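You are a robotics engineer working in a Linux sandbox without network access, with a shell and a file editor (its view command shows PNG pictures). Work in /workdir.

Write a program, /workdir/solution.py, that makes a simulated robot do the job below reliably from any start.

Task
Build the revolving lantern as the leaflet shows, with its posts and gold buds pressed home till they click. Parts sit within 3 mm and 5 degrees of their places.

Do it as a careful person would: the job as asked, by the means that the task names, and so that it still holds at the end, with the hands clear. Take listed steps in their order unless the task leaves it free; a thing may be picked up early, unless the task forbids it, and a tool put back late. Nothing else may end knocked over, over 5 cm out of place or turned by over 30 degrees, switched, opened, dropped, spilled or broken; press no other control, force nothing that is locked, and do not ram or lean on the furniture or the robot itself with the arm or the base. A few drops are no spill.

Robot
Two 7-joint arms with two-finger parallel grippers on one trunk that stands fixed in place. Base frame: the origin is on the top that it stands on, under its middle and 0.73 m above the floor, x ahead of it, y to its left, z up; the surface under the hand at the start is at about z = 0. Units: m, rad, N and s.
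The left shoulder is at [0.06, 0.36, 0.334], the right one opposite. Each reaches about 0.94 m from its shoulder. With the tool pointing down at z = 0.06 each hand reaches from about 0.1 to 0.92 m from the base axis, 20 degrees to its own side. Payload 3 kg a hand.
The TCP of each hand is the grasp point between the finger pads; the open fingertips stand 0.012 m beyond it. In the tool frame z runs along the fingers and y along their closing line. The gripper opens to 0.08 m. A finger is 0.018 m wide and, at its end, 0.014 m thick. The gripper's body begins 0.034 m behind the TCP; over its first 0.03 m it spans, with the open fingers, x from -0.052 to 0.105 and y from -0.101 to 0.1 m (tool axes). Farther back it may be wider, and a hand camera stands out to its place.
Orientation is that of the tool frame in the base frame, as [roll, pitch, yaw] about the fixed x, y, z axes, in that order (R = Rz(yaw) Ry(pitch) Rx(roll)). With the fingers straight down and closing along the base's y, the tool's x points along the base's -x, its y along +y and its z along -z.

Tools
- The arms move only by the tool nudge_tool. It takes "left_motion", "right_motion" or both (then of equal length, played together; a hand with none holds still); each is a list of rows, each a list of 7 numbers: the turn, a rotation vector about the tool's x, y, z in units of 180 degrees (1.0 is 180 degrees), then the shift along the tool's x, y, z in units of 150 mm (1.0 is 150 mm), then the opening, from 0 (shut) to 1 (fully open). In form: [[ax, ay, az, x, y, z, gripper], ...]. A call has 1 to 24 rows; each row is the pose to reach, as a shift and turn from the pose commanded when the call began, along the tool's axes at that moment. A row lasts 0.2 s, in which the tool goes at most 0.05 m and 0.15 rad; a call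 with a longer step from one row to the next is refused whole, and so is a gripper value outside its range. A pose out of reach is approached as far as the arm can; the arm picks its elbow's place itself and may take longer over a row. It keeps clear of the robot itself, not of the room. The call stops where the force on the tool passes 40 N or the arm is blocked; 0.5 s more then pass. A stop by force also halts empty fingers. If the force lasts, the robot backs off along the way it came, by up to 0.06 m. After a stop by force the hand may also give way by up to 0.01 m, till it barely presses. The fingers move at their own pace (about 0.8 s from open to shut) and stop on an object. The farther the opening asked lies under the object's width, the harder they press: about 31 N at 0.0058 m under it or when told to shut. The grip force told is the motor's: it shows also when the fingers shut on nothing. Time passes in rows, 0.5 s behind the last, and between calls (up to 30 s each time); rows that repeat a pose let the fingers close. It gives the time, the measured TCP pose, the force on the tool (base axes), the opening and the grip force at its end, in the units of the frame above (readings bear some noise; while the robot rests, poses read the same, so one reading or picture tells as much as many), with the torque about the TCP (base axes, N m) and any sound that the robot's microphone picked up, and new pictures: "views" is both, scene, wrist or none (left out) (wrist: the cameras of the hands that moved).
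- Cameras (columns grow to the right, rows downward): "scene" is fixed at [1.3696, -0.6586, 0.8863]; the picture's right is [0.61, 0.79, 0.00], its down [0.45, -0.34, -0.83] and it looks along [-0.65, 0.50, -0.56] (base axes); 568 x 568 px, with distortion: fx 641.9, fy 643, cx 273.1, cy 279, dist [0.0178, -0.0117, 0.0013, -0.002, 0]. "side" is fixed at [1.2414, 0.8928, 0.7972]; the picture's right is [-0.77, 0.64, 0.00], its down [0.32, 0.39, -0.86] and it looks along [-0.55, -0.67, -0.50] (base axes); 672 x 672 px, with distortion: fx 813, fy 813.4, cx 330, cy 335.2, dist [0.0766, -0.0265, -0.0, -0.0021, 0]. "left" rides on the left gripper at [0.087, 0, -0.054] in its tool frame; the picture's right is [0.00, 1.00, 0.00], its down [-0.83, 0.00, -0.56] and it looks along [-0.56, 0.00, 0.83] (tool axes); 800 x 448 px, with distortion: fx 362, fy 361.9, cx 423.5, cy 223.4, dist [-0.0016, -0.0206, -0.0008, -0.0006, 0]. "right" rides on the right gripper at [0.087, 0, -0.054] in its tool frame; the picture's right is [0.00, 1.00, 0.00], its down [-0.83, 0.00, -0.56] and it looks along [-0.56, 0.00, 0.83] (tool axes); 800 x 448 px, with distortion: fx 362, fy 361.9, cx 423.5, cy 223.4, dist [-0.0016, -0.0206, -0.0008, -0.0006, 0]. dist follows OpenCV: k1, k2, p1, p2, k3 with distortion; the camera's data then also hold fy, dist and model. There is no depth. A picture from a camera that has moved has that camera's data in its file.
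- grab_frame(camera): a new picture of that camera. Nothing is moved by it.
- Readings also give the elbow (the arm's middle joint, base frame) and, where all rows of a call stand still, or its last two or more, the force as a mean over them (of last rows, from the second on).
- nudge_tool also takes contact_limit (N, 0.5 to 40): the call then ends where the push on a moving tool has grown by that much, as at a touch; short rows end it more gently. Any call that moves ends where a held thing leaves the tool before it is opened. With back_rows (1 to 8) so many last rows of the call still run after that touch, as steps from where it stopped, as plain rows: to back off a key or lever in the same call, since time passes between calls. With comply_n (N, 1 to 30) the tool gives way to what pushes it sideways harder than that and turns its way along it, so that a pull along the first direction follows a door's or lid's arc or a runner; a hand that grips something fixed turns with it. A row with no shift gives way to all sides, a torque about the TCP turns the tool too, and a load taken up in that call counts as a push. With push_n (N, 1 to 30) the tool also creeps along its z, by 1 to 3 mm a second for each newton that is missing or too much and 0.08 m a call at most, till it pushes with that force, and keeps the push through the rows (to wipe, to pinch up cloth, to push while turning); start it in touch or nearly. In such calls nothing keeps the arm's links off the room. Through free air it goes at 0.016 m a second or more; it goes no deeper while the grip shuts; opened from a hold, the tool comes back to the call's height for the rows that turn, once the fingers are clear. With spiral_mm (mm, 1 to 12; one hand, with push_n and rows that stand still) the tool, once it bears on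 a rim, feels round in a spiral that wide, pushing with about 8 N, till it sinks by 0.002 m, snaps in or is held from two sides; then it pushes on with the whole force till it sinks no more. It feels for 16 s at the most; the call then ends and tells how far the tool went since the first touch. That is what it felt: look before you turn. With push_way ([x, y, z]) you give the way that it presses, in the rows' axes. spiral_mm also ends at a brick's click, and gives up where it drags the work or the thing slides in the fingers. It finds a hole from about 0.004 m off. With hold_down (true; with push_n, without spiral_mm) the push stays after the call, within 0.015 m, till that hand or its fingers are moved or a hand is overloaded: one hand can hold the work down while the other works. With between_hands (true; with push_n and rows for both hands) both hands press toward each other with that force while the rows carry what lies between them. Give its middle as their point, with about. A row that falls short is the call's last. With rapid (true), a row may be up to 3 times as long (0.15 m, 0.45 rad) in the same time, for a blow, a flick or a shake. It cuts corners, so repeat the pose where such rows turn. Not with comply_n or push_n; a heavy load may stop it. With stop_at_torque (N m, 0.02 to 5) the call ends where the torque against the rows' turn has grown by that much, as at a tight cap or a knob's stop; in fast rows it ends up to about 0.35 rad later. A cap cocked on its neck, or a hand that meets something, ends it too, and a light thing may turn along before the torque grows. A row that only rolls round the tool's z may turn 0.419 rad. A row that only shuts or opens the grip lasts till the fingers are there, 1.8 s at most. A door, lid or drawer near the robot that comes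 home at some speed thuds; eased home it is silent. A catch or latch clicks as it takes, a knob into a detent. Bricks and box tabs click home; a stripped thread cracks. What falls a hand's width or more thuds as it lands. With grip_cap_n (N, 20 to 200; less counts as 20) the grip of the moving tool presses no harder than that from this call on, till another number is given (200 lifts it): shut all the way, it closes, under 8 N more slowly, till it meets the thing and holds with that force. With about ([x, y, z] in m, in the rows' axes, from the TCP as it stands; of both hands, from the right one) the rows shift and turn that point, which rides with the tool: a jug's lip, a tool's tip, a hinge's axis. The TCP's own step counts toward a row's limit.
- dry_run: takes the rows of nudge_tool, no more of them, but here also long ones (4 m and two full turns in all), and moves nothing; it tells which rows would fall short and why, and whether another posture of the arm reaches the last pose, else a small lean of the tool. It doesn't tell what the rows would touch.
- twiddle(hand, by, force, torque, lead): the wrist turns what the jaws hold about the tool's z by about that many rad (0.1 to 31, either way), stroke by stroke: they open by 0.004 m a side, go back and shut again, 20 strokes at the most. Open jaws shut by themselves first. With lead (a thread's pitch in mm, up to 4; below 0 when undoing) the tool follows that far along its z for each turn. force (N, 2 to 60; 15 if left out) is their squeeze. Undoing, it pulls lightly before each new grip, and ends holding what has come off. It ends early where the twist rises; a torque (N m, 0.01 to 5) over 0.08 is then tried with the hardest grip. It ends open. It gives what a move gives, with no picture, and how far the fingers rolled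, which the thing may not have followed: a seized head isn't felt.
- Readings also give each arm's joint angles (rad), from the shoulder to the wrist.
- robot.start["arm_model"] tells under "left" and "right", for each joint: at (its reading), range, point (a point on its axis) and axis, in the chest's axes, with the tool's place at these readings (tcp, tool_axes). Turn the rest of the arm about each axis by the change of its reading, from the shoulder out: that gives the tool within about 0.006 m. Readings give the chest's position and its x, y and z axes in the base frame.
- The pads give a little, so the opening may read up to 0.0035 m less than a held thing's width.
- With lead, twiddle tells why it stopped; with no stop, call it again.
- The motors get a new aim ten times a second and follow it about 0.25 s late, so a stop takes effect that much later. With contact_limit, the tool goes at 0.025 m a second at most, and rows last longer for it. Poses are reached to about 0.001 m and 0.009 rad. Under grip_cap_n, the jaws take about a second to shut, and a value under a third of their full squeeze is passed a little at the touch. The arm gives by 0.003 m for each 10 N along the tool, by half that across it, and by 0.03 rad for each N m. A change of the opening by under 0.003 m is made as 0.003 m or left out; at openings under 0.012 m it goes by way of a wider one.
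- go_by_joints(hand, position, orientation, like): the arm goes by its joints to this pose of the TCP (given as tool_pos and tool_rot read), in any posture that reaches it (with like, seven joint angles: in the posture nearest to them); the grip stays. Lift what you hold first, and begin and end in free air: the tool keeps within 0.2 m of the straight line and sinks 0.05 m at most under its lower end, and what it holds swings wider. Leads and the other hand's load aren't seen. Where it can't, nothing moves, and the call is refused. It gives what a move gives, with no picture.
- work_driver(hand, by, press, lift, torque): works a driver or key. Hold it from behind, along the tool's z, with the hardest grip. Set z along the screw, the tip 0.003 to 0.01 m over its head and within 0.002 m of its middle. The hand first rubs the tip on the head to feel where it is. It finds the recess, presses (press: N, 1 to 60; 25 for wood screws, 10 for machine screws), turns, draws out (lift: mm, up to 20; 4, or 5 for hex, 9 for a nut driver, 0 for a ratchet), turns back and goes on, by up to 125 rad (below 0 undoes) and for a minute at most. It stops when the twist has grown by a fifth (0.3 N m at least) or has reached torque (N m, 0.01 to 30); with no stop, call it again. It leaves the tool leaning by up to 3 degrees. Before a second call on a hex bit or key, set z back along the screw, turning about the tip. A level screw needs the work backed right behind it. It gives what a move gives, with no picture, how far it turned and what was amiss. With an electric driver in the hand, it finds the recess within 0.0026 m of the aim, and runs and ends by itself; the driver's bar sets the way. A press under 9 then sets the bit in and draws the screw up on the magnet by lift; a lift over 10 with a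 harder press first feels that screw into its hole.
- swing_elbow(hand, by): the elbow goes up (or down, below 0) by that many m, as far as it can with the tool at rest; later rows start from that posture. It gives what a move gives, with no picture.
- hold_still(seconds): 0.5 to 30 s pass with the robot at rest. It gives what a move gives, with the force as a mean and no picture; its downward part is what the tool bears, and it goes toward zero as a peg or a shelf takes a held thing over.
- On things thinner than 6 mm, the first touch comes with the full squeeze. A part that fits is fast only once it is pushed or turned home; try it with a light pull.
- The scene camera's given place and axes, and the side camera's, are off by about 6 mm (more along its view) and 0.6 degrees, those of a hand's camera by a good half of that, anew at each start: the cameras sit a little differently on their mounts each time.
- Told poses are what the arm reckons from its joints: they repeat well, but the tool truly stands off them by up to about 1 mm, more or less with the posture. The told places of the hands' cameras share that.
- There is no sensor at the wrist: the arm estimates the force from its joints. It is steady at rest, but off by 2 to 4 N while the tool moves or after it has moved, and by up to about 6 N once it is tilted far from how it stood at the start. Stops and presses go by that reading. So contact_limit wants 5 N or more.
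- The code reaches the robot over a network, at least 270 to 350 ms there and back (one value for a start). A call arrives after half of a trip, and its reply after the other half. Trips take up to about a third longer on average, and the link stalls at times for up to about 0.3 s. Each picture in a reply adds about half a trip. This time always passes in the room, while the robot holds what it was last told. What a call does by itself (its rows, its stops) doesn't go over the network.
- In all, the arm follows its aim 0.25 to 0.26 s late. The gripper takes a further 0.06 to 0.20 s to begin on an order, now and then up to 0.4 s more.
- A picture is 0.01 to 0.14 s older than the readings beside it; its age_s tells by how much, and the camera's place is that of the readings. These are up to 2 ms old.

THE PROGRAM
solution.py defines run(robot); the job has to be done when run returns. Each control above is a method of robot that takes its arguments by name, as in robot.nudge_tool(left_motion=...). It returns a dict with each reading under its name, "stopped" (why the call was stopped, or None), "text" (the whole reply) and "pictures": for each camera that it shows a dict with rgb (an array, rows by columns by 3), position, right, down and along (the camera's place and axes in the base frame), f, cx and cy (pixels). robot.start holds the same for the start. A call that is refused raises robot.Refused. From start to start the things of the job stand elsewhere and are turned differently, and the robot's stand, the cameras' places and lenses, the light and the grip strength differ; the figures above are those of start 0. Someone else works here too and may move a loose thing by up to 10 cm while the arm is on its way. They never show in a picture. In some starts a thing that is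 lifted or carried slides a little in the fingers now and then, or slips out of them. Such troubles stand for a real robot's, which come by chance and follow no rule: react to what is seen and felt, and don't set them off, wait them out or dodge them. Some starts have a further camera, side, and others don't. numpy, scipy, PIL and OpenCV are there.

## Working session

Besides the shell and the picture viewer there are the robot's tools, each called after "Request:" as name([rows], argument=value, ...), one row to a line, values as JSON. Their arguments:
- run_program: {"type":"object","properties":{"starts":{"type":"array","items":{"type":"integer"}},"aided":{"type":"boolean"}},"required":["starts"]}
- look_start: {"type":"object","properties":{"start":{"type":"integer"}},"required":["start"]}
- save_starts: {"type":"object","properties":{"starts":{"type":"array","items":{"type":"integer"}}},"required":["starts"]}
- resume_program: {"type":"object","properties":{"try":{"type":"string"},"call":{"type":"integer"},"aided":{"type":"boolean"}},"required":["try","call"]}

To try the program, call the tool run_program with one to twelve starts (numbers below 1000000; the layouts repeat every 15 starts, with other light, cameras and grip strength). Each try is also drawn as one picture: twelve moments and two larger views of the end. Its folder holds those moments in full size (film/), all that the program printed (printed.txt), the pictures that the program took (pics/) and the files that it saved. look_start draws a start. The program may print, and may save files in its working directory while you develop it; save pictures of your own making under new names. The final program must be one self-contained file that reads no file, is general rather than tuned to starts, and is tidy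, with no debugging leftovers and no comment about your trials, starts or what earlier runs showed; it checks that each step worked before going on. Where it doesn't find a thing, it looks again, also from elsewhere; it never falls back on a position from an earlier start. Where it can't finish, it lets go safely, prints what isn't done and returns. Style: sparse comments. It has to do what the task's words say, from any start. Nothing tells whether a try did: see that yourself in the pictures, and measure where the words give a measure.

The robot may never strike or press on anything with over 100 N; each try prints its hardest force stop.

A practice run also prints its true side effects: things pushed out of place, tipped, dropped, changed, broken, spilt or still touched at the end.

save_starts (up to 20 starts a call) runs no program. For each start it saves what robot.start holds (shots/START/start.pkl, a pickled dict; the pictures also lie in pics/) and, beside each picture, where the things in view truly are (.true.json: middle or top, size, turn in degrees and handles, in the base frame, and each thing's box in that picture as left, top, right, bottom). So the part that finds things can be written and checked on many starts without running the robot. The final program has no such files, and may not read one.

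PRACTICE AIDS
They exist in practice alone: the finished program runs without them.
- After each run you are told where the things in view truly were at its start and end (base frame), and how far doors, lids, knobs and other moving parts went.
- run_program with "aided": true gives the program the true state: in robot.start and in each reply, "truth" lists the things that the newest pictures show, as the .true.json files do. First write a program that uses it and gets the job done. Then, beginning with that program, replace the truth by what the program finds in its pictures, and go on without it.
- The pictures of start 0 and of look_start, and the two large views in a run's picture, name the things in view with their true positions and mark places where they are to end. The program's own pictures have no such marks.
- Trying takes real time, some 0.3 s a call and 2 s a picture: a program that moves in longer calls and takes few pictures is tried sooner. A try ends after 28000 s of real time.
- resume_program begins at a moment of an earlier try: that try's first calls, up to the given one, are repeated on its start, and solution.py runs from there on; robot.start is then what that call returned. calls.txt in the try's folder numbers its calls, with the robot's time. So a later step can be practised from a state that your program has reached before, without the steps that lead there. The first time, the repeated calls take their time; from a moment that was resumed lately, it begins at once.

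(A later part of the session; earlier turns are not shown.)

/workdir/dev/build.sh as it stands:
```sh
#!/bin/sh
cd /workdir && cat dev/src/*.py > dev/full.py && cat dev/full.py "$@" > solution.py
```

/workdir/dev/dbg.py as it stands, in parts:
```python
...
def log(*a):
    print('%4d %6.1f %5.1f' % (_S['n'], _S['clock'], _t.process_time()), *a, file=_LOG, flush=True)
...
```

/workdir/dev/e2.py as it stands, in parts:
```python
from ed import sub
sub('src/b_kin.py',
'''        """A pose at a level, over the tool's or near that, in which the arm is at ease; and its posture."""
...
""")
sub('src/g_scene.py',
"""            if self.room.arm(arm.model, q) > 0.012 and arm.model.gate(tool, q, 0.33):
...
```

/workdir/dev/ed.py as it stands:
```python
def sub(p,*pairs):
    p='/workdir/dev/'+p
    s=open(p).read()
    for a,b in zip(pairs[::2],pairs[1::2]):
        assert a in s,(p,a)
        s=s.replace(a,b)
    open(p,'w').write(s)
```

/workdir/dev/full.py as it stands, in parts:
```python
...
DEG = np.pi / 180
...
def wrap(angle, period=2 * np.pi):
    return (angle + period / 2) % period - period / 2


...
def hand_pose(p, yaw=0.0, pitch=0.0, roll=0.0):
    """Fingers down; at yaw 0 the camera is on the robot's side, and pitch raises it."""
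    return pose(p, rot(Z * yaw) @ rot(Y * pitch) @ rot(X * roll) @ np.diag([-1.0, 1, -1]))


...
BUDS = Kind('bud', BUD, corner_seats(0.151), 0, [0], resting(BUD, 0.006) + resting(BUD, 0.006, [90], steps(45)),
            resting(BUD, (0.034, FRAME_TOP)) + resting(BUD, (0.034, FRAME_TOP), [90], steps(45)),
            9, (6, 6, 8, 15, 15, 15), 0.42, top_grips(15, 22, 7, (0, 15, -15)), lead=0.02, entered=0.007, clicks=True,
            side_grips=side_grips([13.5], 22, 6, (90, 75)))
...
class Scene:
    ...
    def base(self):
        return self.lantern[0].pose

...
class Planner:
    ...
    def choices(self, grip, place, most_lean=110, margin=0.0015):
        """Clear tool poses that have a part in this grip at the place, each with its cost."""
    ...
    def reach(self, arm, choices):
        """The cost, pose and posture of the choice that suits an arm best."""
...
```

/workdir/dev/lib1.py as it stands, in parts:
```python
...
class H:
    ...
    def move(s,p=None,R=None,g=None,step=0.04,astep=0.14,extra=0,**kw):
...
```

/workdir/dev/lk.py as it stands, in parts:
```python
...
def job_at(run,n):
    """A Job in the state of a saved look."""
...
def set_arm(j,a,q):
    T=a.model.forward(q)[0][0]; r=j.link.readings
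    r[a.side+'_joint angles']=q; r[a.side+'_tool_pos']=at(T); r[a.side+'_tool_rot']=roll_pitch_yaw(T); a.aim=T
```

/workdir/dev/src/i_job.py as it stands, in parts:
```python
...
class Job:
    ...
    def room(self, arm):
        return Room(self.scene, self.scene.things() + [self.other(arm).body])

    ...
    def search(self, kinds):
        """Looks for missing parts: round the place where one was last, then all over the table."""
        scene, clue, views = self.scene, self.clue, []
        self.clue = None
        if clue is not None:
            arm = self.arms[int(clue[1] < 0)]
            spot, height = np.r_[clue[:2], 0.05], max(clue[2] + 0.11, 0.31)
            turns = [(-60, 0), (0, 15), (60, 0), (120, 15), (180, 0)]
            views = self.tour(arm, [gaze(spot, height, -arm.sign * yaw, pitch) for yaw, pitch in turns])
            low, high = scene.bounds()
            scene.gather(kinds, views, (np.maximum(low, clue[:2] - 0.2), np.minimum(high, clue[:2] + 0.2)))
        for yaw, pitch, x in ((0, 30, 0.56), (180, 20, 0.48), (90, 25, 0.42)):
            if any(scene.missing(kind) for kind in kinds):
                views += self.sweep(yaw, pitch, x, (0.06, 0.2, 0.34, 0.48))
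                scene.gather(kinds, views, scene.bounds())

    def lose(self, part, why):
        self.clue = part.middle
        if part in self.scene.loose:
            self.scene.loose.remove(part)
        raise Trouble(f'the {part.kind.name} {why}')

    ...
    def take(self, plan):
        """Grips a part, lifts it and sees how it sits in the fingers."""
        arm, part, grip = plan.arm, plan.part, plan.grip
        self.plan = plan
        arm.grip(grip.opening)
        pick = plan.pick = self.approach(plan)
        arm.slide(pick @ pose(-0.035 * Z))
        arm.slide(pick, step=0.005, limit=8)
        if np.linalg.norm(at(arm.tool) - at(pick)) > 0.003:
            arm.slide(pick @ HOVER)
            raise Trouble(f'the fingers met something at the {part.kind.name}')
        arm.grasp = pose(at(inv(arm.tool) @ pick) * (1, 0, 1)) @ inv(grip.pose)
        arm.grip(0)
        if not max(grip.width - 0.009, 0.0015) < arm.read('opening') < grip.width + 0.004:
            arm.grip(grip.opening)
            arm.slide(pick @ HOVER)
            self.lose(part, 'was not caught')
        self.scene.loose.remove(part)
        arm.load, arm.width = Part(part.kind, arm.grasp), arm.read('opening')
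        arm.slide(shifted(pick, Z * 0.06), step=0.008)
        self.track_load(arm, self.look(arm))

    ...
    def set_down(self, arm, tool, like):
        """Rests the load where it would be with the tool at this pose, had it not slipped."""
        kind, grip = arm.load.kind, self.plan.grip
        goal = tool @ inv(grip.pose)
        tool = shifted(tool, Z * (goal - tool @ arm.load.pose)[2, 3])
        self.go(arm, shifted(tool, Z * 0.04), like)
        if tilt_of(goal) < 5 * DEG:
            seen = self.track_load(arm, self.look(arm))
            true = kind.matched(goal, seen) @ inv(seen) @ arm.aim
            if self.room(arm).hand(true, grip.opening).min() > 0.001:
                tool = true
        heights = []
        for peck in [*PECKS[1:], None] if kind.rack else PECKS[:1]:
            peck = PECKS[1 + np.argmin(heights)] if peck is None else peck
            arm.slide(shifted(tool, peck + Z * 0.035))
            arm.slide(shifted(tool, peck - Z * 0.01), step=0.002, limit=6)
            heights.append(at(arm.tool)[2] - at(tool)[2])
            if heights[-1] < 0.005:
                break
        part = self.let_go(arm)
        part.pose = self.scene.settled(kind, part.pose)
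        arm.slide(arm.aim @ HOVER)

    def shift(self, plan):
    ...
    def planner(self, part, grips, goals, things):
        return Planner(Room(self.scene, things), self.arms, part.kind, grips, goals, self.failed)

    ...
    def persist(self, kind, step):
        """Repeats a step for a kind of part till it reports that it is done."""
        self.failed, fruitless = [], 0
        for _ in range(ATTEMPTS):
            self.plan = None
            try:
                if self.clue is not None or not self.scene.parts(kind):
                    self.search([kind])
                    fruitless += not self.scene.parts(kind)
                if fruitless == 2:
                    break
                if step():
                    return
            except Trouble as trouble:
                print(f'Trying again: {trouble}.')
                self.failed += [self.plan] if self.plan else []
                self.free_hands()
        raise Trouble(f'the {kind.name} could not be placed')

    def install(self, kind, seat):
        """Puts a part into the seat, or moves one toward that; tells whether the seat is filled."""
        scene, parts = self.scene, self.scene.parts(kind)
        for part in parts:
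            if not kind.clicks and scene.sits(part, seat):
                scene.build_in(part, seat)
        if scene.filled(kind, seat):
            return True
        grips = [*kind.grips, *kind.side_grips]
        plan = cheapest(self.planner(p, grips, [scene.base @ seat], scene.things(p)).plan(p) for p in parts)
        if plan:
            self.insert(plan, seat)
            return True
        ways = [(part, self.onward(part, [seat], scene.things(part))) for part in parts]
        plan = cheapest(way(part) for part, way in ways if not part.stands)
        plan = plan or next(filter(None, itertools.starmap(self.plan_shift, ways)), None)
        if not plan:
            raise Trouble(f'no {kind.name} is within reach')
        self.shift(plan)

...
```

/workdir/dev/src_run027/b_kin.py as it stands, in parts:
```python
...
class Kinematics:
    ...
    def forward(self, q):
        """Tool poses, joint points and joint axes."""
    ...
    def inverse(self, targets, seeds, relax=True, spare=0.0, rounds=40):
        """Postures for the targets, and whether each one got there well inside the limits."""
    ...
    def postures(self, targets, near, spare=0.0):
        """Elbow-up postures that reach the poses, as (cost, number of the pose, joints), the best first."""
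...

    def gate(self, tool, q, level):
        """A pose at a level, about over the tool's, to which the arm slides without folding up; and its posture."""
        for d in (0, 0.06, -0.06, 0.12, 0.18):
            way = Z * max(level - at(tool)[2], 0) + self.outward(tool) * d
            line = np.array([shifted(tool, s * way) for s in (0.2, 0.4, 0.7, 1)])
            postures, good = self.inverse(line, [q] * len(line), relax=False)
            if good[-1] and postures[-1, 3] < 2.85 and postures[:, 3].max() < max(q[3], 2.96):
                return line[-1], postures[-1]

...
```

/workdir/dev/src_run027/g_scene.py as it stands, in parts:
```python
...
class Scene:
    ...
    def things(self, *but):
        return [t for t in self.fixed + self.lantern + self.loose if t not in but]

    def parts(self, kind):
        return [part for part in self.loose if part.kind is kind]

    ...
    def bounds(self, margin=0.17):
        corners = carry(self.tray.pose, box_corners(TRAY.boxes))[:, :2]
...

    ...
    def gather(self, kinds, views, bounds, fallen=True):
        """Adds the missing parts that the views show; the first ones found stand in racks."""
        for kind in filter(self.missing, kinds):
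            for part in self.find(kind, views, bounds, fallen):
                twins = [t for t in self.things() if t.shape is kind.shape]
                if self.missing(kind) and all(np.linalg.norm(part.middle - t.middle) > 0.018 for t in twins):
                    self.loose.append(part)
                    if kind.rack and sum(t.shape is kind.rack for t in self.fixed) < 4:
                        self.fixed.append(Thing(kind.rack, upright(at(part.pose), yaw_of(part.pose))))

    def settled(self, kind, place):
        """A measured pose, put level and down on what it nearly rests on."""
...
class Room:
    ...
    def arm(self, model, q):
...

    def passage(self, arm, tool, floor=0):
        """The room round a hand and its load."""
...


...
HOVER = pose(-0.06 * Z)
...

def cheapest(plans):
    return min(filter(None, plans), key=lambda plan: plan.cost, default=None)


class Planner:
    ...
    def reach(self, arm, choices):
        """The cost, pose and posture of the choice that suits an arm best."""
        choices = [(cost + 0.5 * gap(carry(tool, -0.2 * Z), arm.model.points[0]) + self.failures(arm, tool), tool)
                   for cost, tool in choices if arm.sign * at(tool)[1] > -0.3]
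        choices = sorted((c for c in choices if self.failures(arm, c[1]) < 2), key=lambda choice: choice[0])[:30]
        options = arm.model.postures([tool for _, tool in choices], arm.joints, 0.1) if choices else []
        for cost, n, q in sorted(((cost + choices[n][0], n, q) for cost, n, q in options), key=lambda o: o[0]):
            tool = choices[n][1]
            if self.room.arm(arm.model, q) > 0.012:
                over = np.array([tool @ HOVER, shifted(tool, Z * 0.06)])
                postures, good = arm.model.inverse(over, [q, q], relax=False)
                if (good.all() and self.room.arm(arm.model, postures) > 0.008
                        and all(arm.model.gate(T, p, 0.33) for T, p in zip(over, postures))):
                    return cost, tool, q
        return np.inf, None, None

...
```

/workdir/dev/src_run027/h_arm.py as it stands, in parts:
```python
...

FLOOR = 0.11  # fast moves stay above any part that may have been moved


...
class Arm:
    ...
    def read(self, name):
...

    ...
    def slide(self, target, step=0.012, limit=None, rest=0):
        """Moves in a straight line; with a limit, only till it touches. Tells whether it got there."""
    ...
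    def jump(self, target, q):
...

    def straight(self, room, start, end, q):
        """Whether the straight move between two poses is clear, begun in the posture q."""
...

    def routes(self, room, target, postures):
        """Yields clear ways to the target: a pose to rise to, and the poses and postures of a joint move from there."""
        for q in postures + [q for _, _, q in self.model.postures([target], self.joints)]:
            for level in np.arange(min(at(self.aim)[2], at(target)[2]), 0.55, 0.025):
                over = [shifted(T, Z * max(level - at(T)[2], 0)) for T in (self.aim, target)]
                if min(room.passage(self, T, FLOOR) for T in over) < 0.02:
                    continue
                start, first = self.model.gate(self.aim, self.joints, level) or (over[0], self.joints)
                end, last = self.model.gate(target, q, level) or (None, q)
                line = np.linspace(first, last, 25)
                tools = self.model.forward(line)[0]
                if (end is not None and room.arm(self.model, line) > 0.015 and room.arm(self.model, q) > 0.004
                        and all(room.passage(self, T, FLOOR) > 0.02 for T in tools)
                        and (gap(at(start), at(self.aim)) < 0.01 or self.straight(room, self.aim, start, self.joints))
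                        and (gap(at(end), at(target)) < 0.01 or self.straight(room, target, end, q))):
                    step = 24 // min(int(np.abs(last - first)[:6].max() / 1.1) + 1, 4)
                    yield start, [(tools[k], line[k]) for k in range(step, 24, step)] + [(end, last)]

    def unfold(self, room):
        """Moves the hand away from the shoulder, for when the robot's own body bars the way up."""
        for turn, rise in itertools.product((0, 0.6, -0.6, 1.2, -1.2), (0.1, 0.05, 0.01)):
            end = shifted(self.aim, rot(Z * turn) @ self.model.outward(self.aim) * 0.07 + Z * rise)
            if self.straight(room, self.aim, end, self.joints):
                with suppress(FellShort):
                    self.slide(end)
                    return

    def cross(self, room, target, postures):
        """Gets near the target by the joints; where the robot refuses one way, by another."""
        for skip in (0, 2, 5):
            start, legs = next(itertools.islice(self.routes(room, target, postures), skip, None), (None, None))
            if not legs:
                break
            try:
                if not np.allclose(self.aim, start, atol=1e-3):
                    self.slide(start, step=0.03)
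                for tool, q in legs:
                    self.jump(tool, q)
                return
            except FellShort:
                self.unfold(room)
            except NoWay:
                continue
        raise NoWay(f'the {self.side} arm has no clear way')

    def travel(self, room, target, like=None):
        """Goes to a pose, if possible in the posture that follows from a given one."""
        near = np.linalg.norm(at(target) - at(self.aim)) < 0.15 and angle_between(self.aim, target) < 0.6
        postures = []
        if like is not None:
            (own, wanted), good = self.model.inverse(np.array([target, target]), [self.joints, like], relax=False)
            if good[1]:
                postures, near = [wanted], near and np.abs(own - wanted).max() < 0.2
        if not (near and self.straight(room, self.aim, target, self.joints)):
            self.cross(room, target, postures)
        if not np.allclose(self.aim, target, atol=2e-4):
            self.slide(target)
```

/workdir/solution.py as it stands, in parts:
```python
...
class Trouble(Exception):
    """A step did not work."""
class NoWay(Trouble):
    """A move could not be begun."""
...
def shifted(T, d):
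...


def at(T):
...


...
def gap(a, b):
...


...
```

View /tmp/o.png

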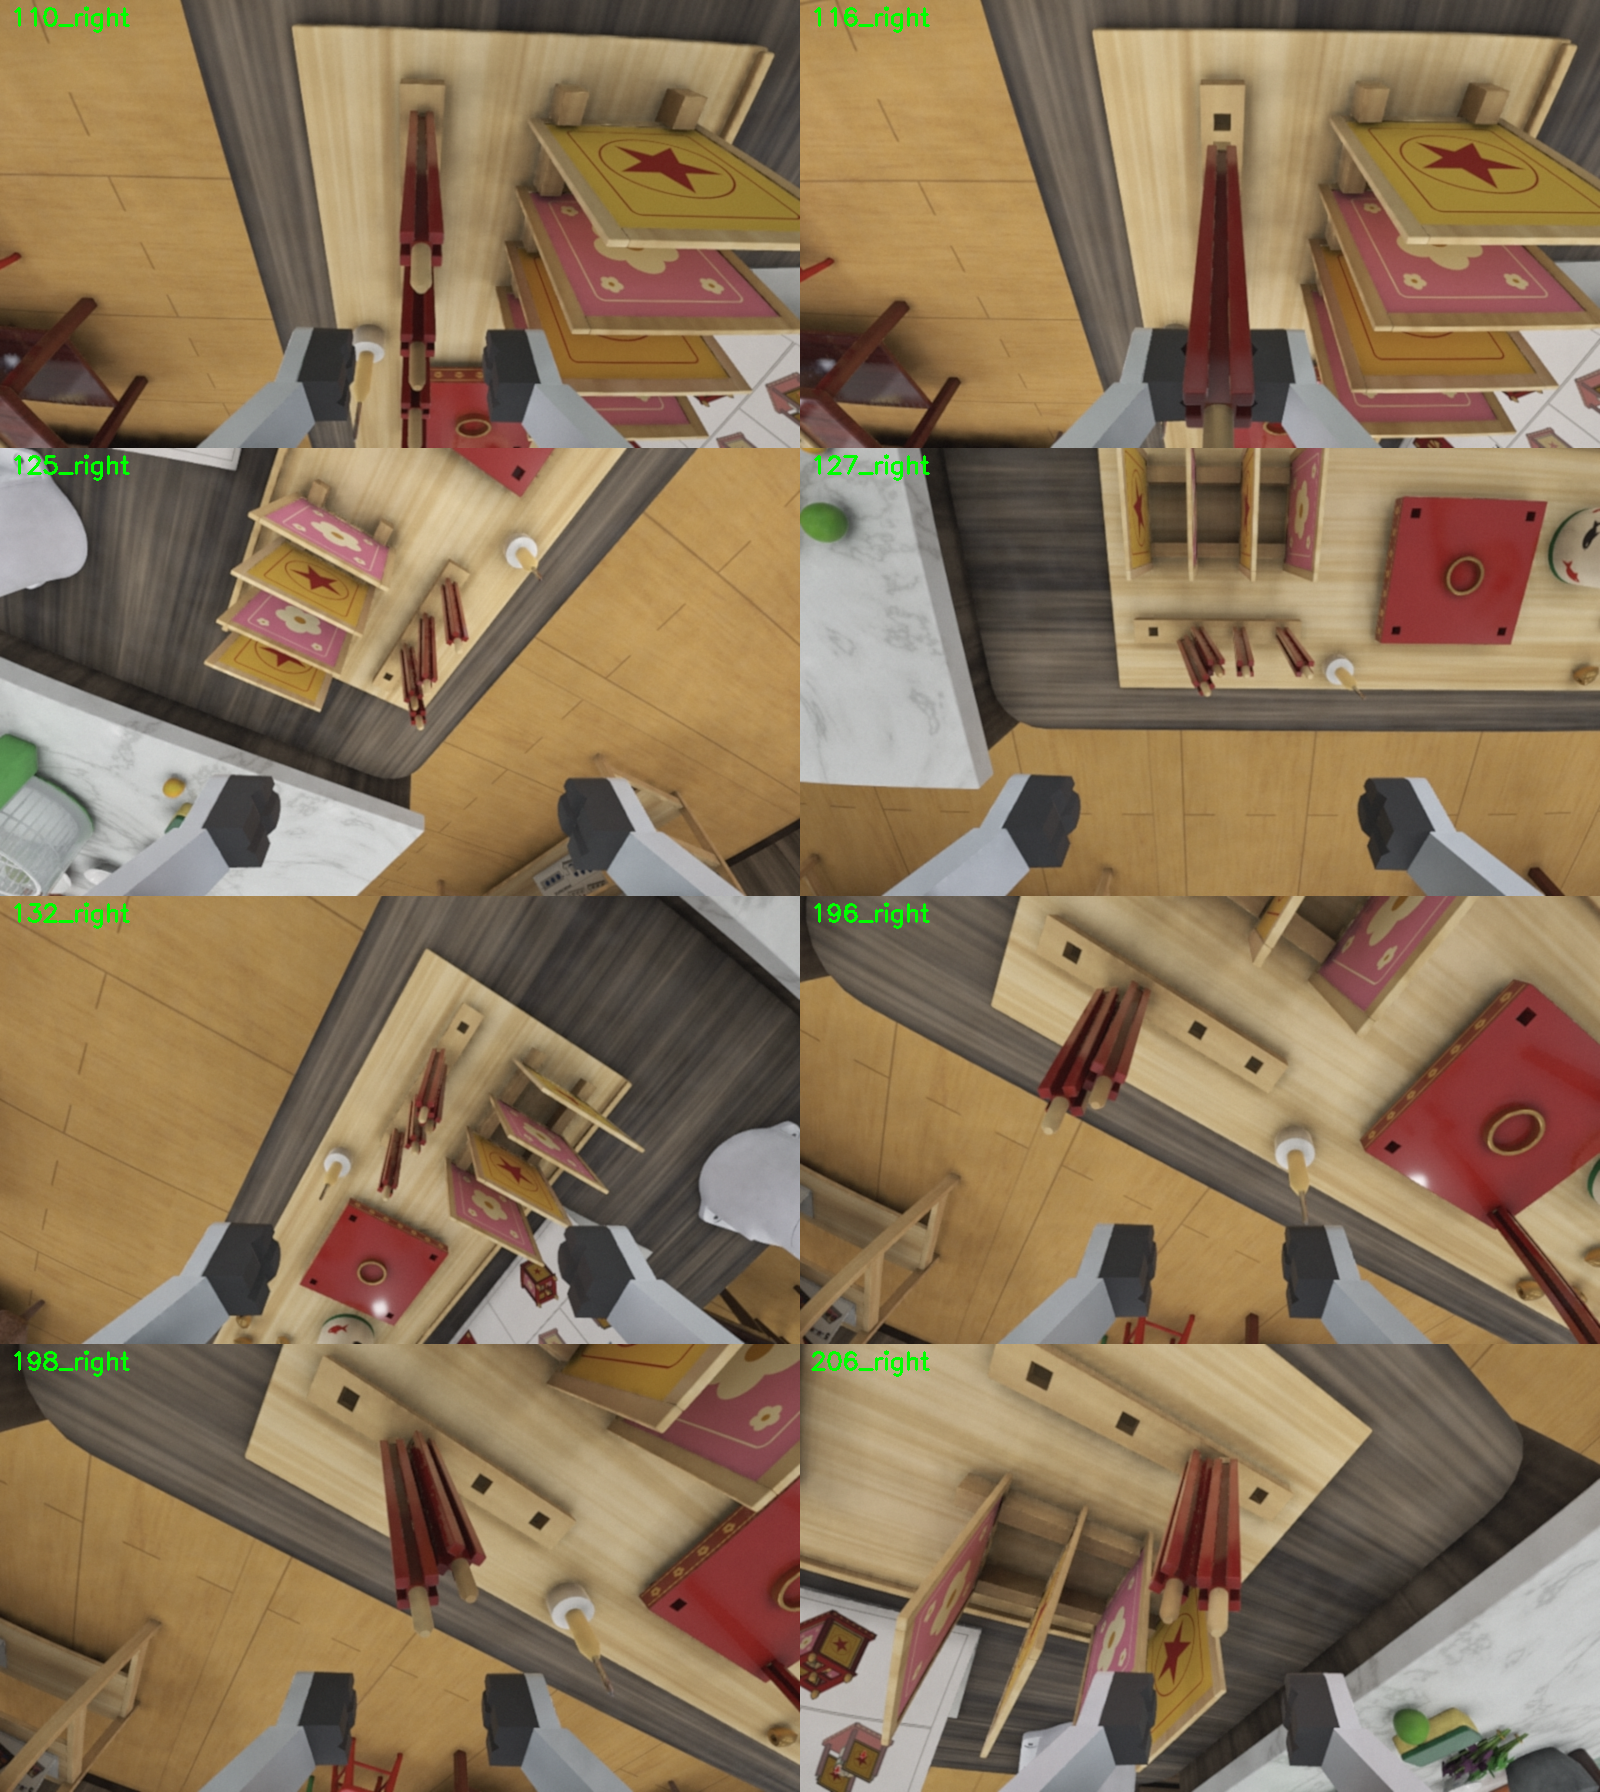

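```bash
cd /workdir/dev; cat > e1.py <<'EOF'
from ed import sub
sub('src/b_kin.py', '''    def gate(self, tool, q, level):
        """A pose at a level, about over the tool's, to which the arm slides without folding up; and its posture."""
''', '''    def gates(self, tool, q, level):
        """Yields poses at a level, about over the tool's, to which the arm slides without folding up; with postures."""
''', "                return line[-1], postures[-1]", "                yield line[-1], postures[-1]")
sub('src/g_scene.py', "all(arm.model.gate(T, p, 0.33) for T, p in zip(over, postures))", "all(any(arm.model.gates(T, p, 0.33)) for T, p in zip(over, postures))",
 "> 0.018 for t in twins", "> 0.015 for t in twins")
s = open('src/h_arm.py').read()
a, b = s.index('    def routes('), s.index('    def unfold(')
s = s[:a] + '''    def gate(self, room, tool, q, level):
        """Where the hand gets to a level from a pose and posture by a clear, straight move; None if nowhere."""
        return next(((end, posture) for end, posture in self.model.gates(tool, q, level)
                     if gap(at(end), at(tool)) < 0.01 or self.straight(room, tool, end, q)), None)

    def routes(self, room, target, postures):
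        """Yields clear ways to the target as poses with postures: one to rise to, then those of a joint move."""
        floor, starts = LOADED_FLOOR if self.load else FLOOR, {}
        for q in postures + [q for _, _, q in self.model.postures([target], self.joints)]:
            for level in np.arange(min(at(self.aim)[2], at(target)[2]), 0.55, 0.025):
                over = np.array([shifted(T, Z * max(level - at(T)[2], 0)) for T in (self.aim, target)])
                if min(room.passage(self, T, floor) for T in over) < 0.02 or room.arm(self.model, q) < 0.004:
                    continue
                if level not in starts:
                    starts[level] = (self.gate(room, self.aim, self.joints, level)
                                     or (over[0], self.model.inverse(over[:1], [self.joints])[0][0]))
                (start, first), (end, last) = starts[level], self.gate(room, target, q, level) or (None, q)
                line = np.linspace(first, last, 25)
                tools = self.model.forward(line)[0]
                if (end is not None and room.arm(self.model, line) > 0.015
                        and all(room.passage(self, T, floor) > 0.02 for T in tools)):
                    step = 24 // min(int(np.abs(last - first)[:6].max() / 1.1) + 1, 4)
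                    yield [(start, first), *zip(tools[step:-1:step], line[step:-1:step]), (end, last)]

''' + s[b:]
a, b = s.index('    def cross('), s.index('    def travel(')
s = s[:a] + '''    def cross(self, room, target, postures):
        """Gets near the target by the joints; where the robot refuses one way or rises otherwise, by another."""
        refusals = 0
        for _ in range(5):
            route = next(itertools.islice(self.routes(room, target, postures), 2 * refusals, None), None)
            if not route:
                break
            (start, first), *legs = route
            try:
                if not np.allclose(self.aim, start, atol=1e-3):
                    self.slide(start, step=0.03)
                if np.abs(self.joints - first).max() < 0.3:
                    for tool, q in legs:
                        self.jump(tool, q)
                    return
            except FellShort:
                self.unfold(room)
            except NoWay:
                refusals += 1
        raise NoWay(f'the {self.side} arm has no clear way')

''' + s[b:]
s = s.replace('''FLOOR = 0.11  # fast moves stay above any part that may have been moved
''', '''FLOOR = 0.11          # an empty hand stays above any part that may have been moved
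LOADED_FLOOR = 0.035  # a part is carried low
''')
open('src/h_arm.py', 'w').write(s)
sub('src/i_job.py',
'''            arm.slide(pick @ HOVER)
            raise Trouble(f'the fingers met something at the {part.kind.name}')
''', '''            arm.slide(pick @ HOVER)
            self.lose(part, 'has something in the way')
''',
'''        part.pose = self.scene.settled(kind, part.pose)
        arm.slide(arm.aim @ HOVER)
''', '''        part.pose = self.scene.settled(kind, shifted(part.pose, Z * max((goal - part.pose)[2, 3], 0)))
        arm.slide(arm.aim @ HOVER)
''',
'''            low, high = scene.bounds()
''', '''            scene.loose = [p for p in scene.loose if p.kind not in kinds or gap(p.middle, clue) > 0.03]
            low, high = scene.bounds()
''',
'''        plan = cheapest(self.planner(p, grips, [scene.base @ seat], scene.things(p)).plan(p) for p in parts)
        if plan:
''', '''        plans = (self.planner(p, grips, [scene.base @ seat], scene.things(p)).plan(p) for p in parts)
        plan = cheapest(plans, per_metre=10)  # the nearest first, so as not to carry it over the others
        if plan:
''',
'''        if not plan:
            raise Trouble(f'no {kind.name} is within reach')
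''', '''        if not plan:
            self.lose(parts[0], 'is out of reach')
''',
'''                if self.clue is not None or not self.scene.parts(kind):
                    self.search([kind])
                    fruitless += not self.scene.parts(kind)
                if fruitless == 2:
                    break
                if step():
                    return
''', '''                if self.clue is not None or not self.scene.parts(kind):
                    self.search([kind])
                    fruitless += not self.scene.parts(kind)
                if fruitless == 2:
                    break
                if self.scene.parts(kind) and step():
                    return
''')
sub('src/g_scene.py', '''def cheapest(plans):
    return min(filter(None, plans), key=lambda plan: plan.cost, default=None)
''', '''def cheapest(plans, per_metre=0):
    return min(filter(None, plans), key=lambda p: p.cost + per_metre * gap(at(p.pick), at(p.place)), default=None)
''')
EOF
python3 e1.py; rm e1.py; cd ..; dev/build.sh; sed -n '/def persist/,/def make_reachable/p' solution.py
```

```text
    def persist(self, kind, step):
        """Repeats a step for a kind of part till it reports that it is done."""
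        self.failed, fruitless = [], 0
        for _ in range(ATTEMPTS):
            self.plan = None
            try:
                if self.clue is not None or not self.scene.parts(kind):
                    self.search([kind])
                    fruitless += not self.scene.parts(kind)
                if fruitless == 2:
                    break
                if self.scene.parts(kind) and step():
                    return
            except Trouble as trouble:
                print(f'Trying again: {trouble}.')
                self.failed += [self.plan] if self.plan else []
                self.free_hands()
        raise Trouble(f'the {kind.name} could not be placed')

    def install(self, kind, seat):
        """Puts a part into the seat, or moves one toward that; tells whether the seat is filled."""
        scene, parts = self.scene, self.scene.parts(kind)
        for part in parts:
            if not kind.clicks and scene.sits(part, seat):
                scene.build_in(part, seat)
        if scene.filled(kind, seat):
            return True
        grips = [*kind.grips, *kind.side_grips]
        plans = (self.planner(p, grips, [scene.base @ seat], scene.things(p)).plan(p) for p in parts)
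        plan = cheapest(plans, per_metre=10)  # the nearest first, so as not to carry it over the others
        if plan:
            self.insert(plan, seat)
            return True
        ways = [(part, self.onward(part, [seat], scene.things(part))) for part in parts]
        plan = cheapest(way(part) for part, way in ways if not part.stands)
        plan = plan or next(filter(None, itertools.starmap(self.plan_shift, ways)), None)
        if not plan:
            self.lose(parts[0], 'is out of reach')
        self.shift(plan)

    def make_reachable(self, kind):
```

```bash
cd /workdir/dev; cat > e1.py <<'EOF'
from ed import sub
sub('src/h_arm.py', "self.model.inverse(over[:1], [self.joints])[0][0]", "self.model.inverse(over[:1], [self.joints], relax=False)[0][0]")
sub('src/i_job.py', "if self.scene.parts(kind) and step():", "if step():",
'''        grips = [*kind.grips, *kind.side_grips]
        plans = (self''', '''        if not parts:
            raise Trouble(f'no {kind.name} is to be seen')
        grips = [*kind.grips, *kind.side_grips]
        plans = (self''')
EOF
python3 e1.py; rm e1.py; cd ..; dev/build.sh; cd dev; cat > t51.py <<'EOF'
from lk import *
np.set_printoptions(precision=3, suppress=True, linewidth=200)
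run='028_start1110'
def show(j,a,target,post=[]):
    room=j.room(a); t=time.time(); r=next(a.routes(room,target,post),None)
    print('route',None if r is None else [(at(T),q) for T,q in r],'%.1fs'%(time.time()-t))
j=job_at(run,524); a,b=j.arms; m=a.model
set_arm(j,a,np.array([-0.353, 0.15, 0.89, 2.763, -0.393, 0.309, -3.007])); set_arm(j,b,np.array([0.169, -0.094, 0.024, 2.29, 0.379, 1.084, -2.068]))
j.link.readings['left_opening']=.0343; a.load=None
show(j,a,hand_pose((0.42,.56,.38)))
j=job_at(run,513); a,b=j.arms; print(a.joints, at(a.aim), at(b.aim))
set_arm(j,b,np.array([0.169, -0.094, 0.024, 2.29, 0.379, 1.084, -2.068]))
seat=j.scene.base@BUDS.seats[1]
pl=j.planner(a.held,BUDS.side_grips,[seat],j.scene.things())
g=min(BUDS.side_grips,key=lambda g:np.abs(inv(g.pose)-a.grasp).sum())
for c,T in pl.choices(g,seat):
    cost,T,q=pl.reach(a,[(c,T)])
    if T is not None:
        print('yaw %.0f cost %.1f'%(wrap(np.arctan2(-T[0,1],T[1,1]))/DEG,cost),q); show(j,a,shifted(T,Z*.032),[q])
EOF
python3 t51.py
```

```text
route [(array([0.369, 0.136, 0.188]), array([-0.174, -0.351,  0.868,  2.748,  0.433,  0.676, -3.598])), (array([0.42, 0.56, 0.38]), array([-0.52 , -0.449,  0.011,  2.404,  0.005,  1.187, -0.512]))] 0.1s
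[ 1.232  0.194 -0.728  2.691  0.412  0.33   1.693] [0.43  0.195 0.086] [ 0.518 -0.216  0.291]Traceback (most recent call last):
  File "/workdir/dev/t51.py", line 15, in <module>
    g=min(BUDS.side_grips,key=lambda g:np.abs(inv(g.pose)-a.grasp).sum())
  File "/workdir/dev/t51.py", line 15, in <lambda>
    g=min(BUDS.side_grips,key=lambda g:np.abs(inv(g.pose)-a.grasp).sum())
                                              ~~~~~~~~~~~^~~~~~~~
TypeError: unsupported operand type(s) for -: 'float' and 'NoneType'
```

```bash
cd /workdir/dev; sed -i 's/-a.grasp/-a.load.pose/; s/^g=min(BUDS.side_grips,key=lambda g:np.abs(inv(g.pose)-a.load.pose).sum())/g=min(BUDS.side_grips,key=lambda g:np.abs(inv(g.pose)-a.load.pose)[:3,2:].sum())/' t51.py; python3 t51.py
```

```text
route [(array([0.369, 0.136, 0.188]), array([-0.174, -0.351,  0.868,  2.748,  0.433,  0.676, -3.598])), (array([0.42, 0.56, 0.38]), array([-0.52 , -0.449,  0.011,  2.404,  0.005,  1.187, -0.512]))] 0.1s
[ 1.232  0.194 -0.728  2.691  0.412  0.33   1.693] [0.43  0.195 0.086] [ 0.518 -0.216  0.291]
yaw 30 cost 4.3 [0.249 0.974 0.043 1.269 1.005 2.129 0.746]
route [(array([0.43 , 0.195, 0.336]), array([ 0.569, -0.444, -0.141,  2.51 , -0.067,  1.072,  2.027])), (array([0.475, 0.093, 0.322]), array([ 0.396,  0.158, -0.039,  1.917,  0.512,  1.64 ,  1.471])), (array([0.545, 0.024, 0.336]), array([0.224, 0.76 , 0.064, 1.324, 1.091, 2.208, 0.914]))] 0.3s
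yaw 45 cost 4.3 [0.214 0.806 0.043 1.575 1.142 1.913 0.693]
route [(array([0.43 , 0.195, 0.336]), array([ 0.569, -0.444, -0.141,  2.51 , -0.067,  1.072,  2.027])), (array([0.46 , 0.103, 0.312]), array([ 0.381,  0.067, -0.042,  2.068,  0.569,  1.528,  1.448])), (array([0.545, 0.025, 0.336]), array([0.192, 0.578, 0.057, 1.625, 1.205, 1.984, 0.868]))] 0.3s
yaw 60 cost 4.2 [0.196 0.666 0.045 1.829 1.32  1.724 0.631]
route [(array([0.594, 0.122, 0.311]), array([ 1.443,  0.264, -1.096,  1.954,  0.268,  1.08 ,  1.805])), (array([0.536, 0.072, 0.237]), array([ 0.814,  0.362, -0.522,  1.916,  0.808,  1.422,  1.294])), (array([0.544, 0.025, 0.311]), array([0.184, 0.459, 0.052, 1.879, 1.349, 1.764, 0.784]))] 0.2s
yaw 75 cost 4.2 [0.202 0.544 0.045 2.042 1.542 1.561 0.554]
route [(array([0.594, 0.122, 0.311]), array([ 1.443,  0.264, -1.096,  1.954,  0.268,  1.08 ,  1.805])), (array([0.53 , 0.07 , 0.241]), array([ 0.82 ,  0.291, -0.523,  2.024,  0.908,  1.325,  1.266])), (array([0.543, 0.026, 0.311]), array([0.197, 0.318, 0.049, 2.095, 1.549, 1.57 , 0.728]))] 0.2s
yaw 90 cost 4.8 [0.238 0.441 0.043 2.218 1.811 1.427 0.461]
route [(array([0.594, 0.122, 0.311]), array([ 1.443,  0.264, -1.096,  1.954,  0.268,  1.08 ,  1.805])), (array([0.525, 0.059, 0.248]), array([ 0.842,  0.229, -0.524,  2.112,  1.031,  1.231,  1.229])), (array([0.542, 0.026, 0.311]), array([0.241, 0.194, 0.049, 2.27 , 1.794, 1.383, 0.654]))] 0.4s
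```

```bash
cd /workdir; dev/build.sh dev/dbg.py; rm -rf dev/src_run030; cp -r dev/src dev/src_run030; cat > dev/brief.sh <<'EOF'
#!/bin/sh
# notable log lines of a run
for d in /workdir/runs/$1_start*; do s=${d##*start}; echo "== $s layout $((s%15))"; grep -E "  ! |REFUSED|search ->|thud" $d/log.txt | grep -v "! cross the .* slipped" | cut -c1-${2:-130}; done
EOF
chmod +x dev/brief.sh
```

```text
(no output)
```

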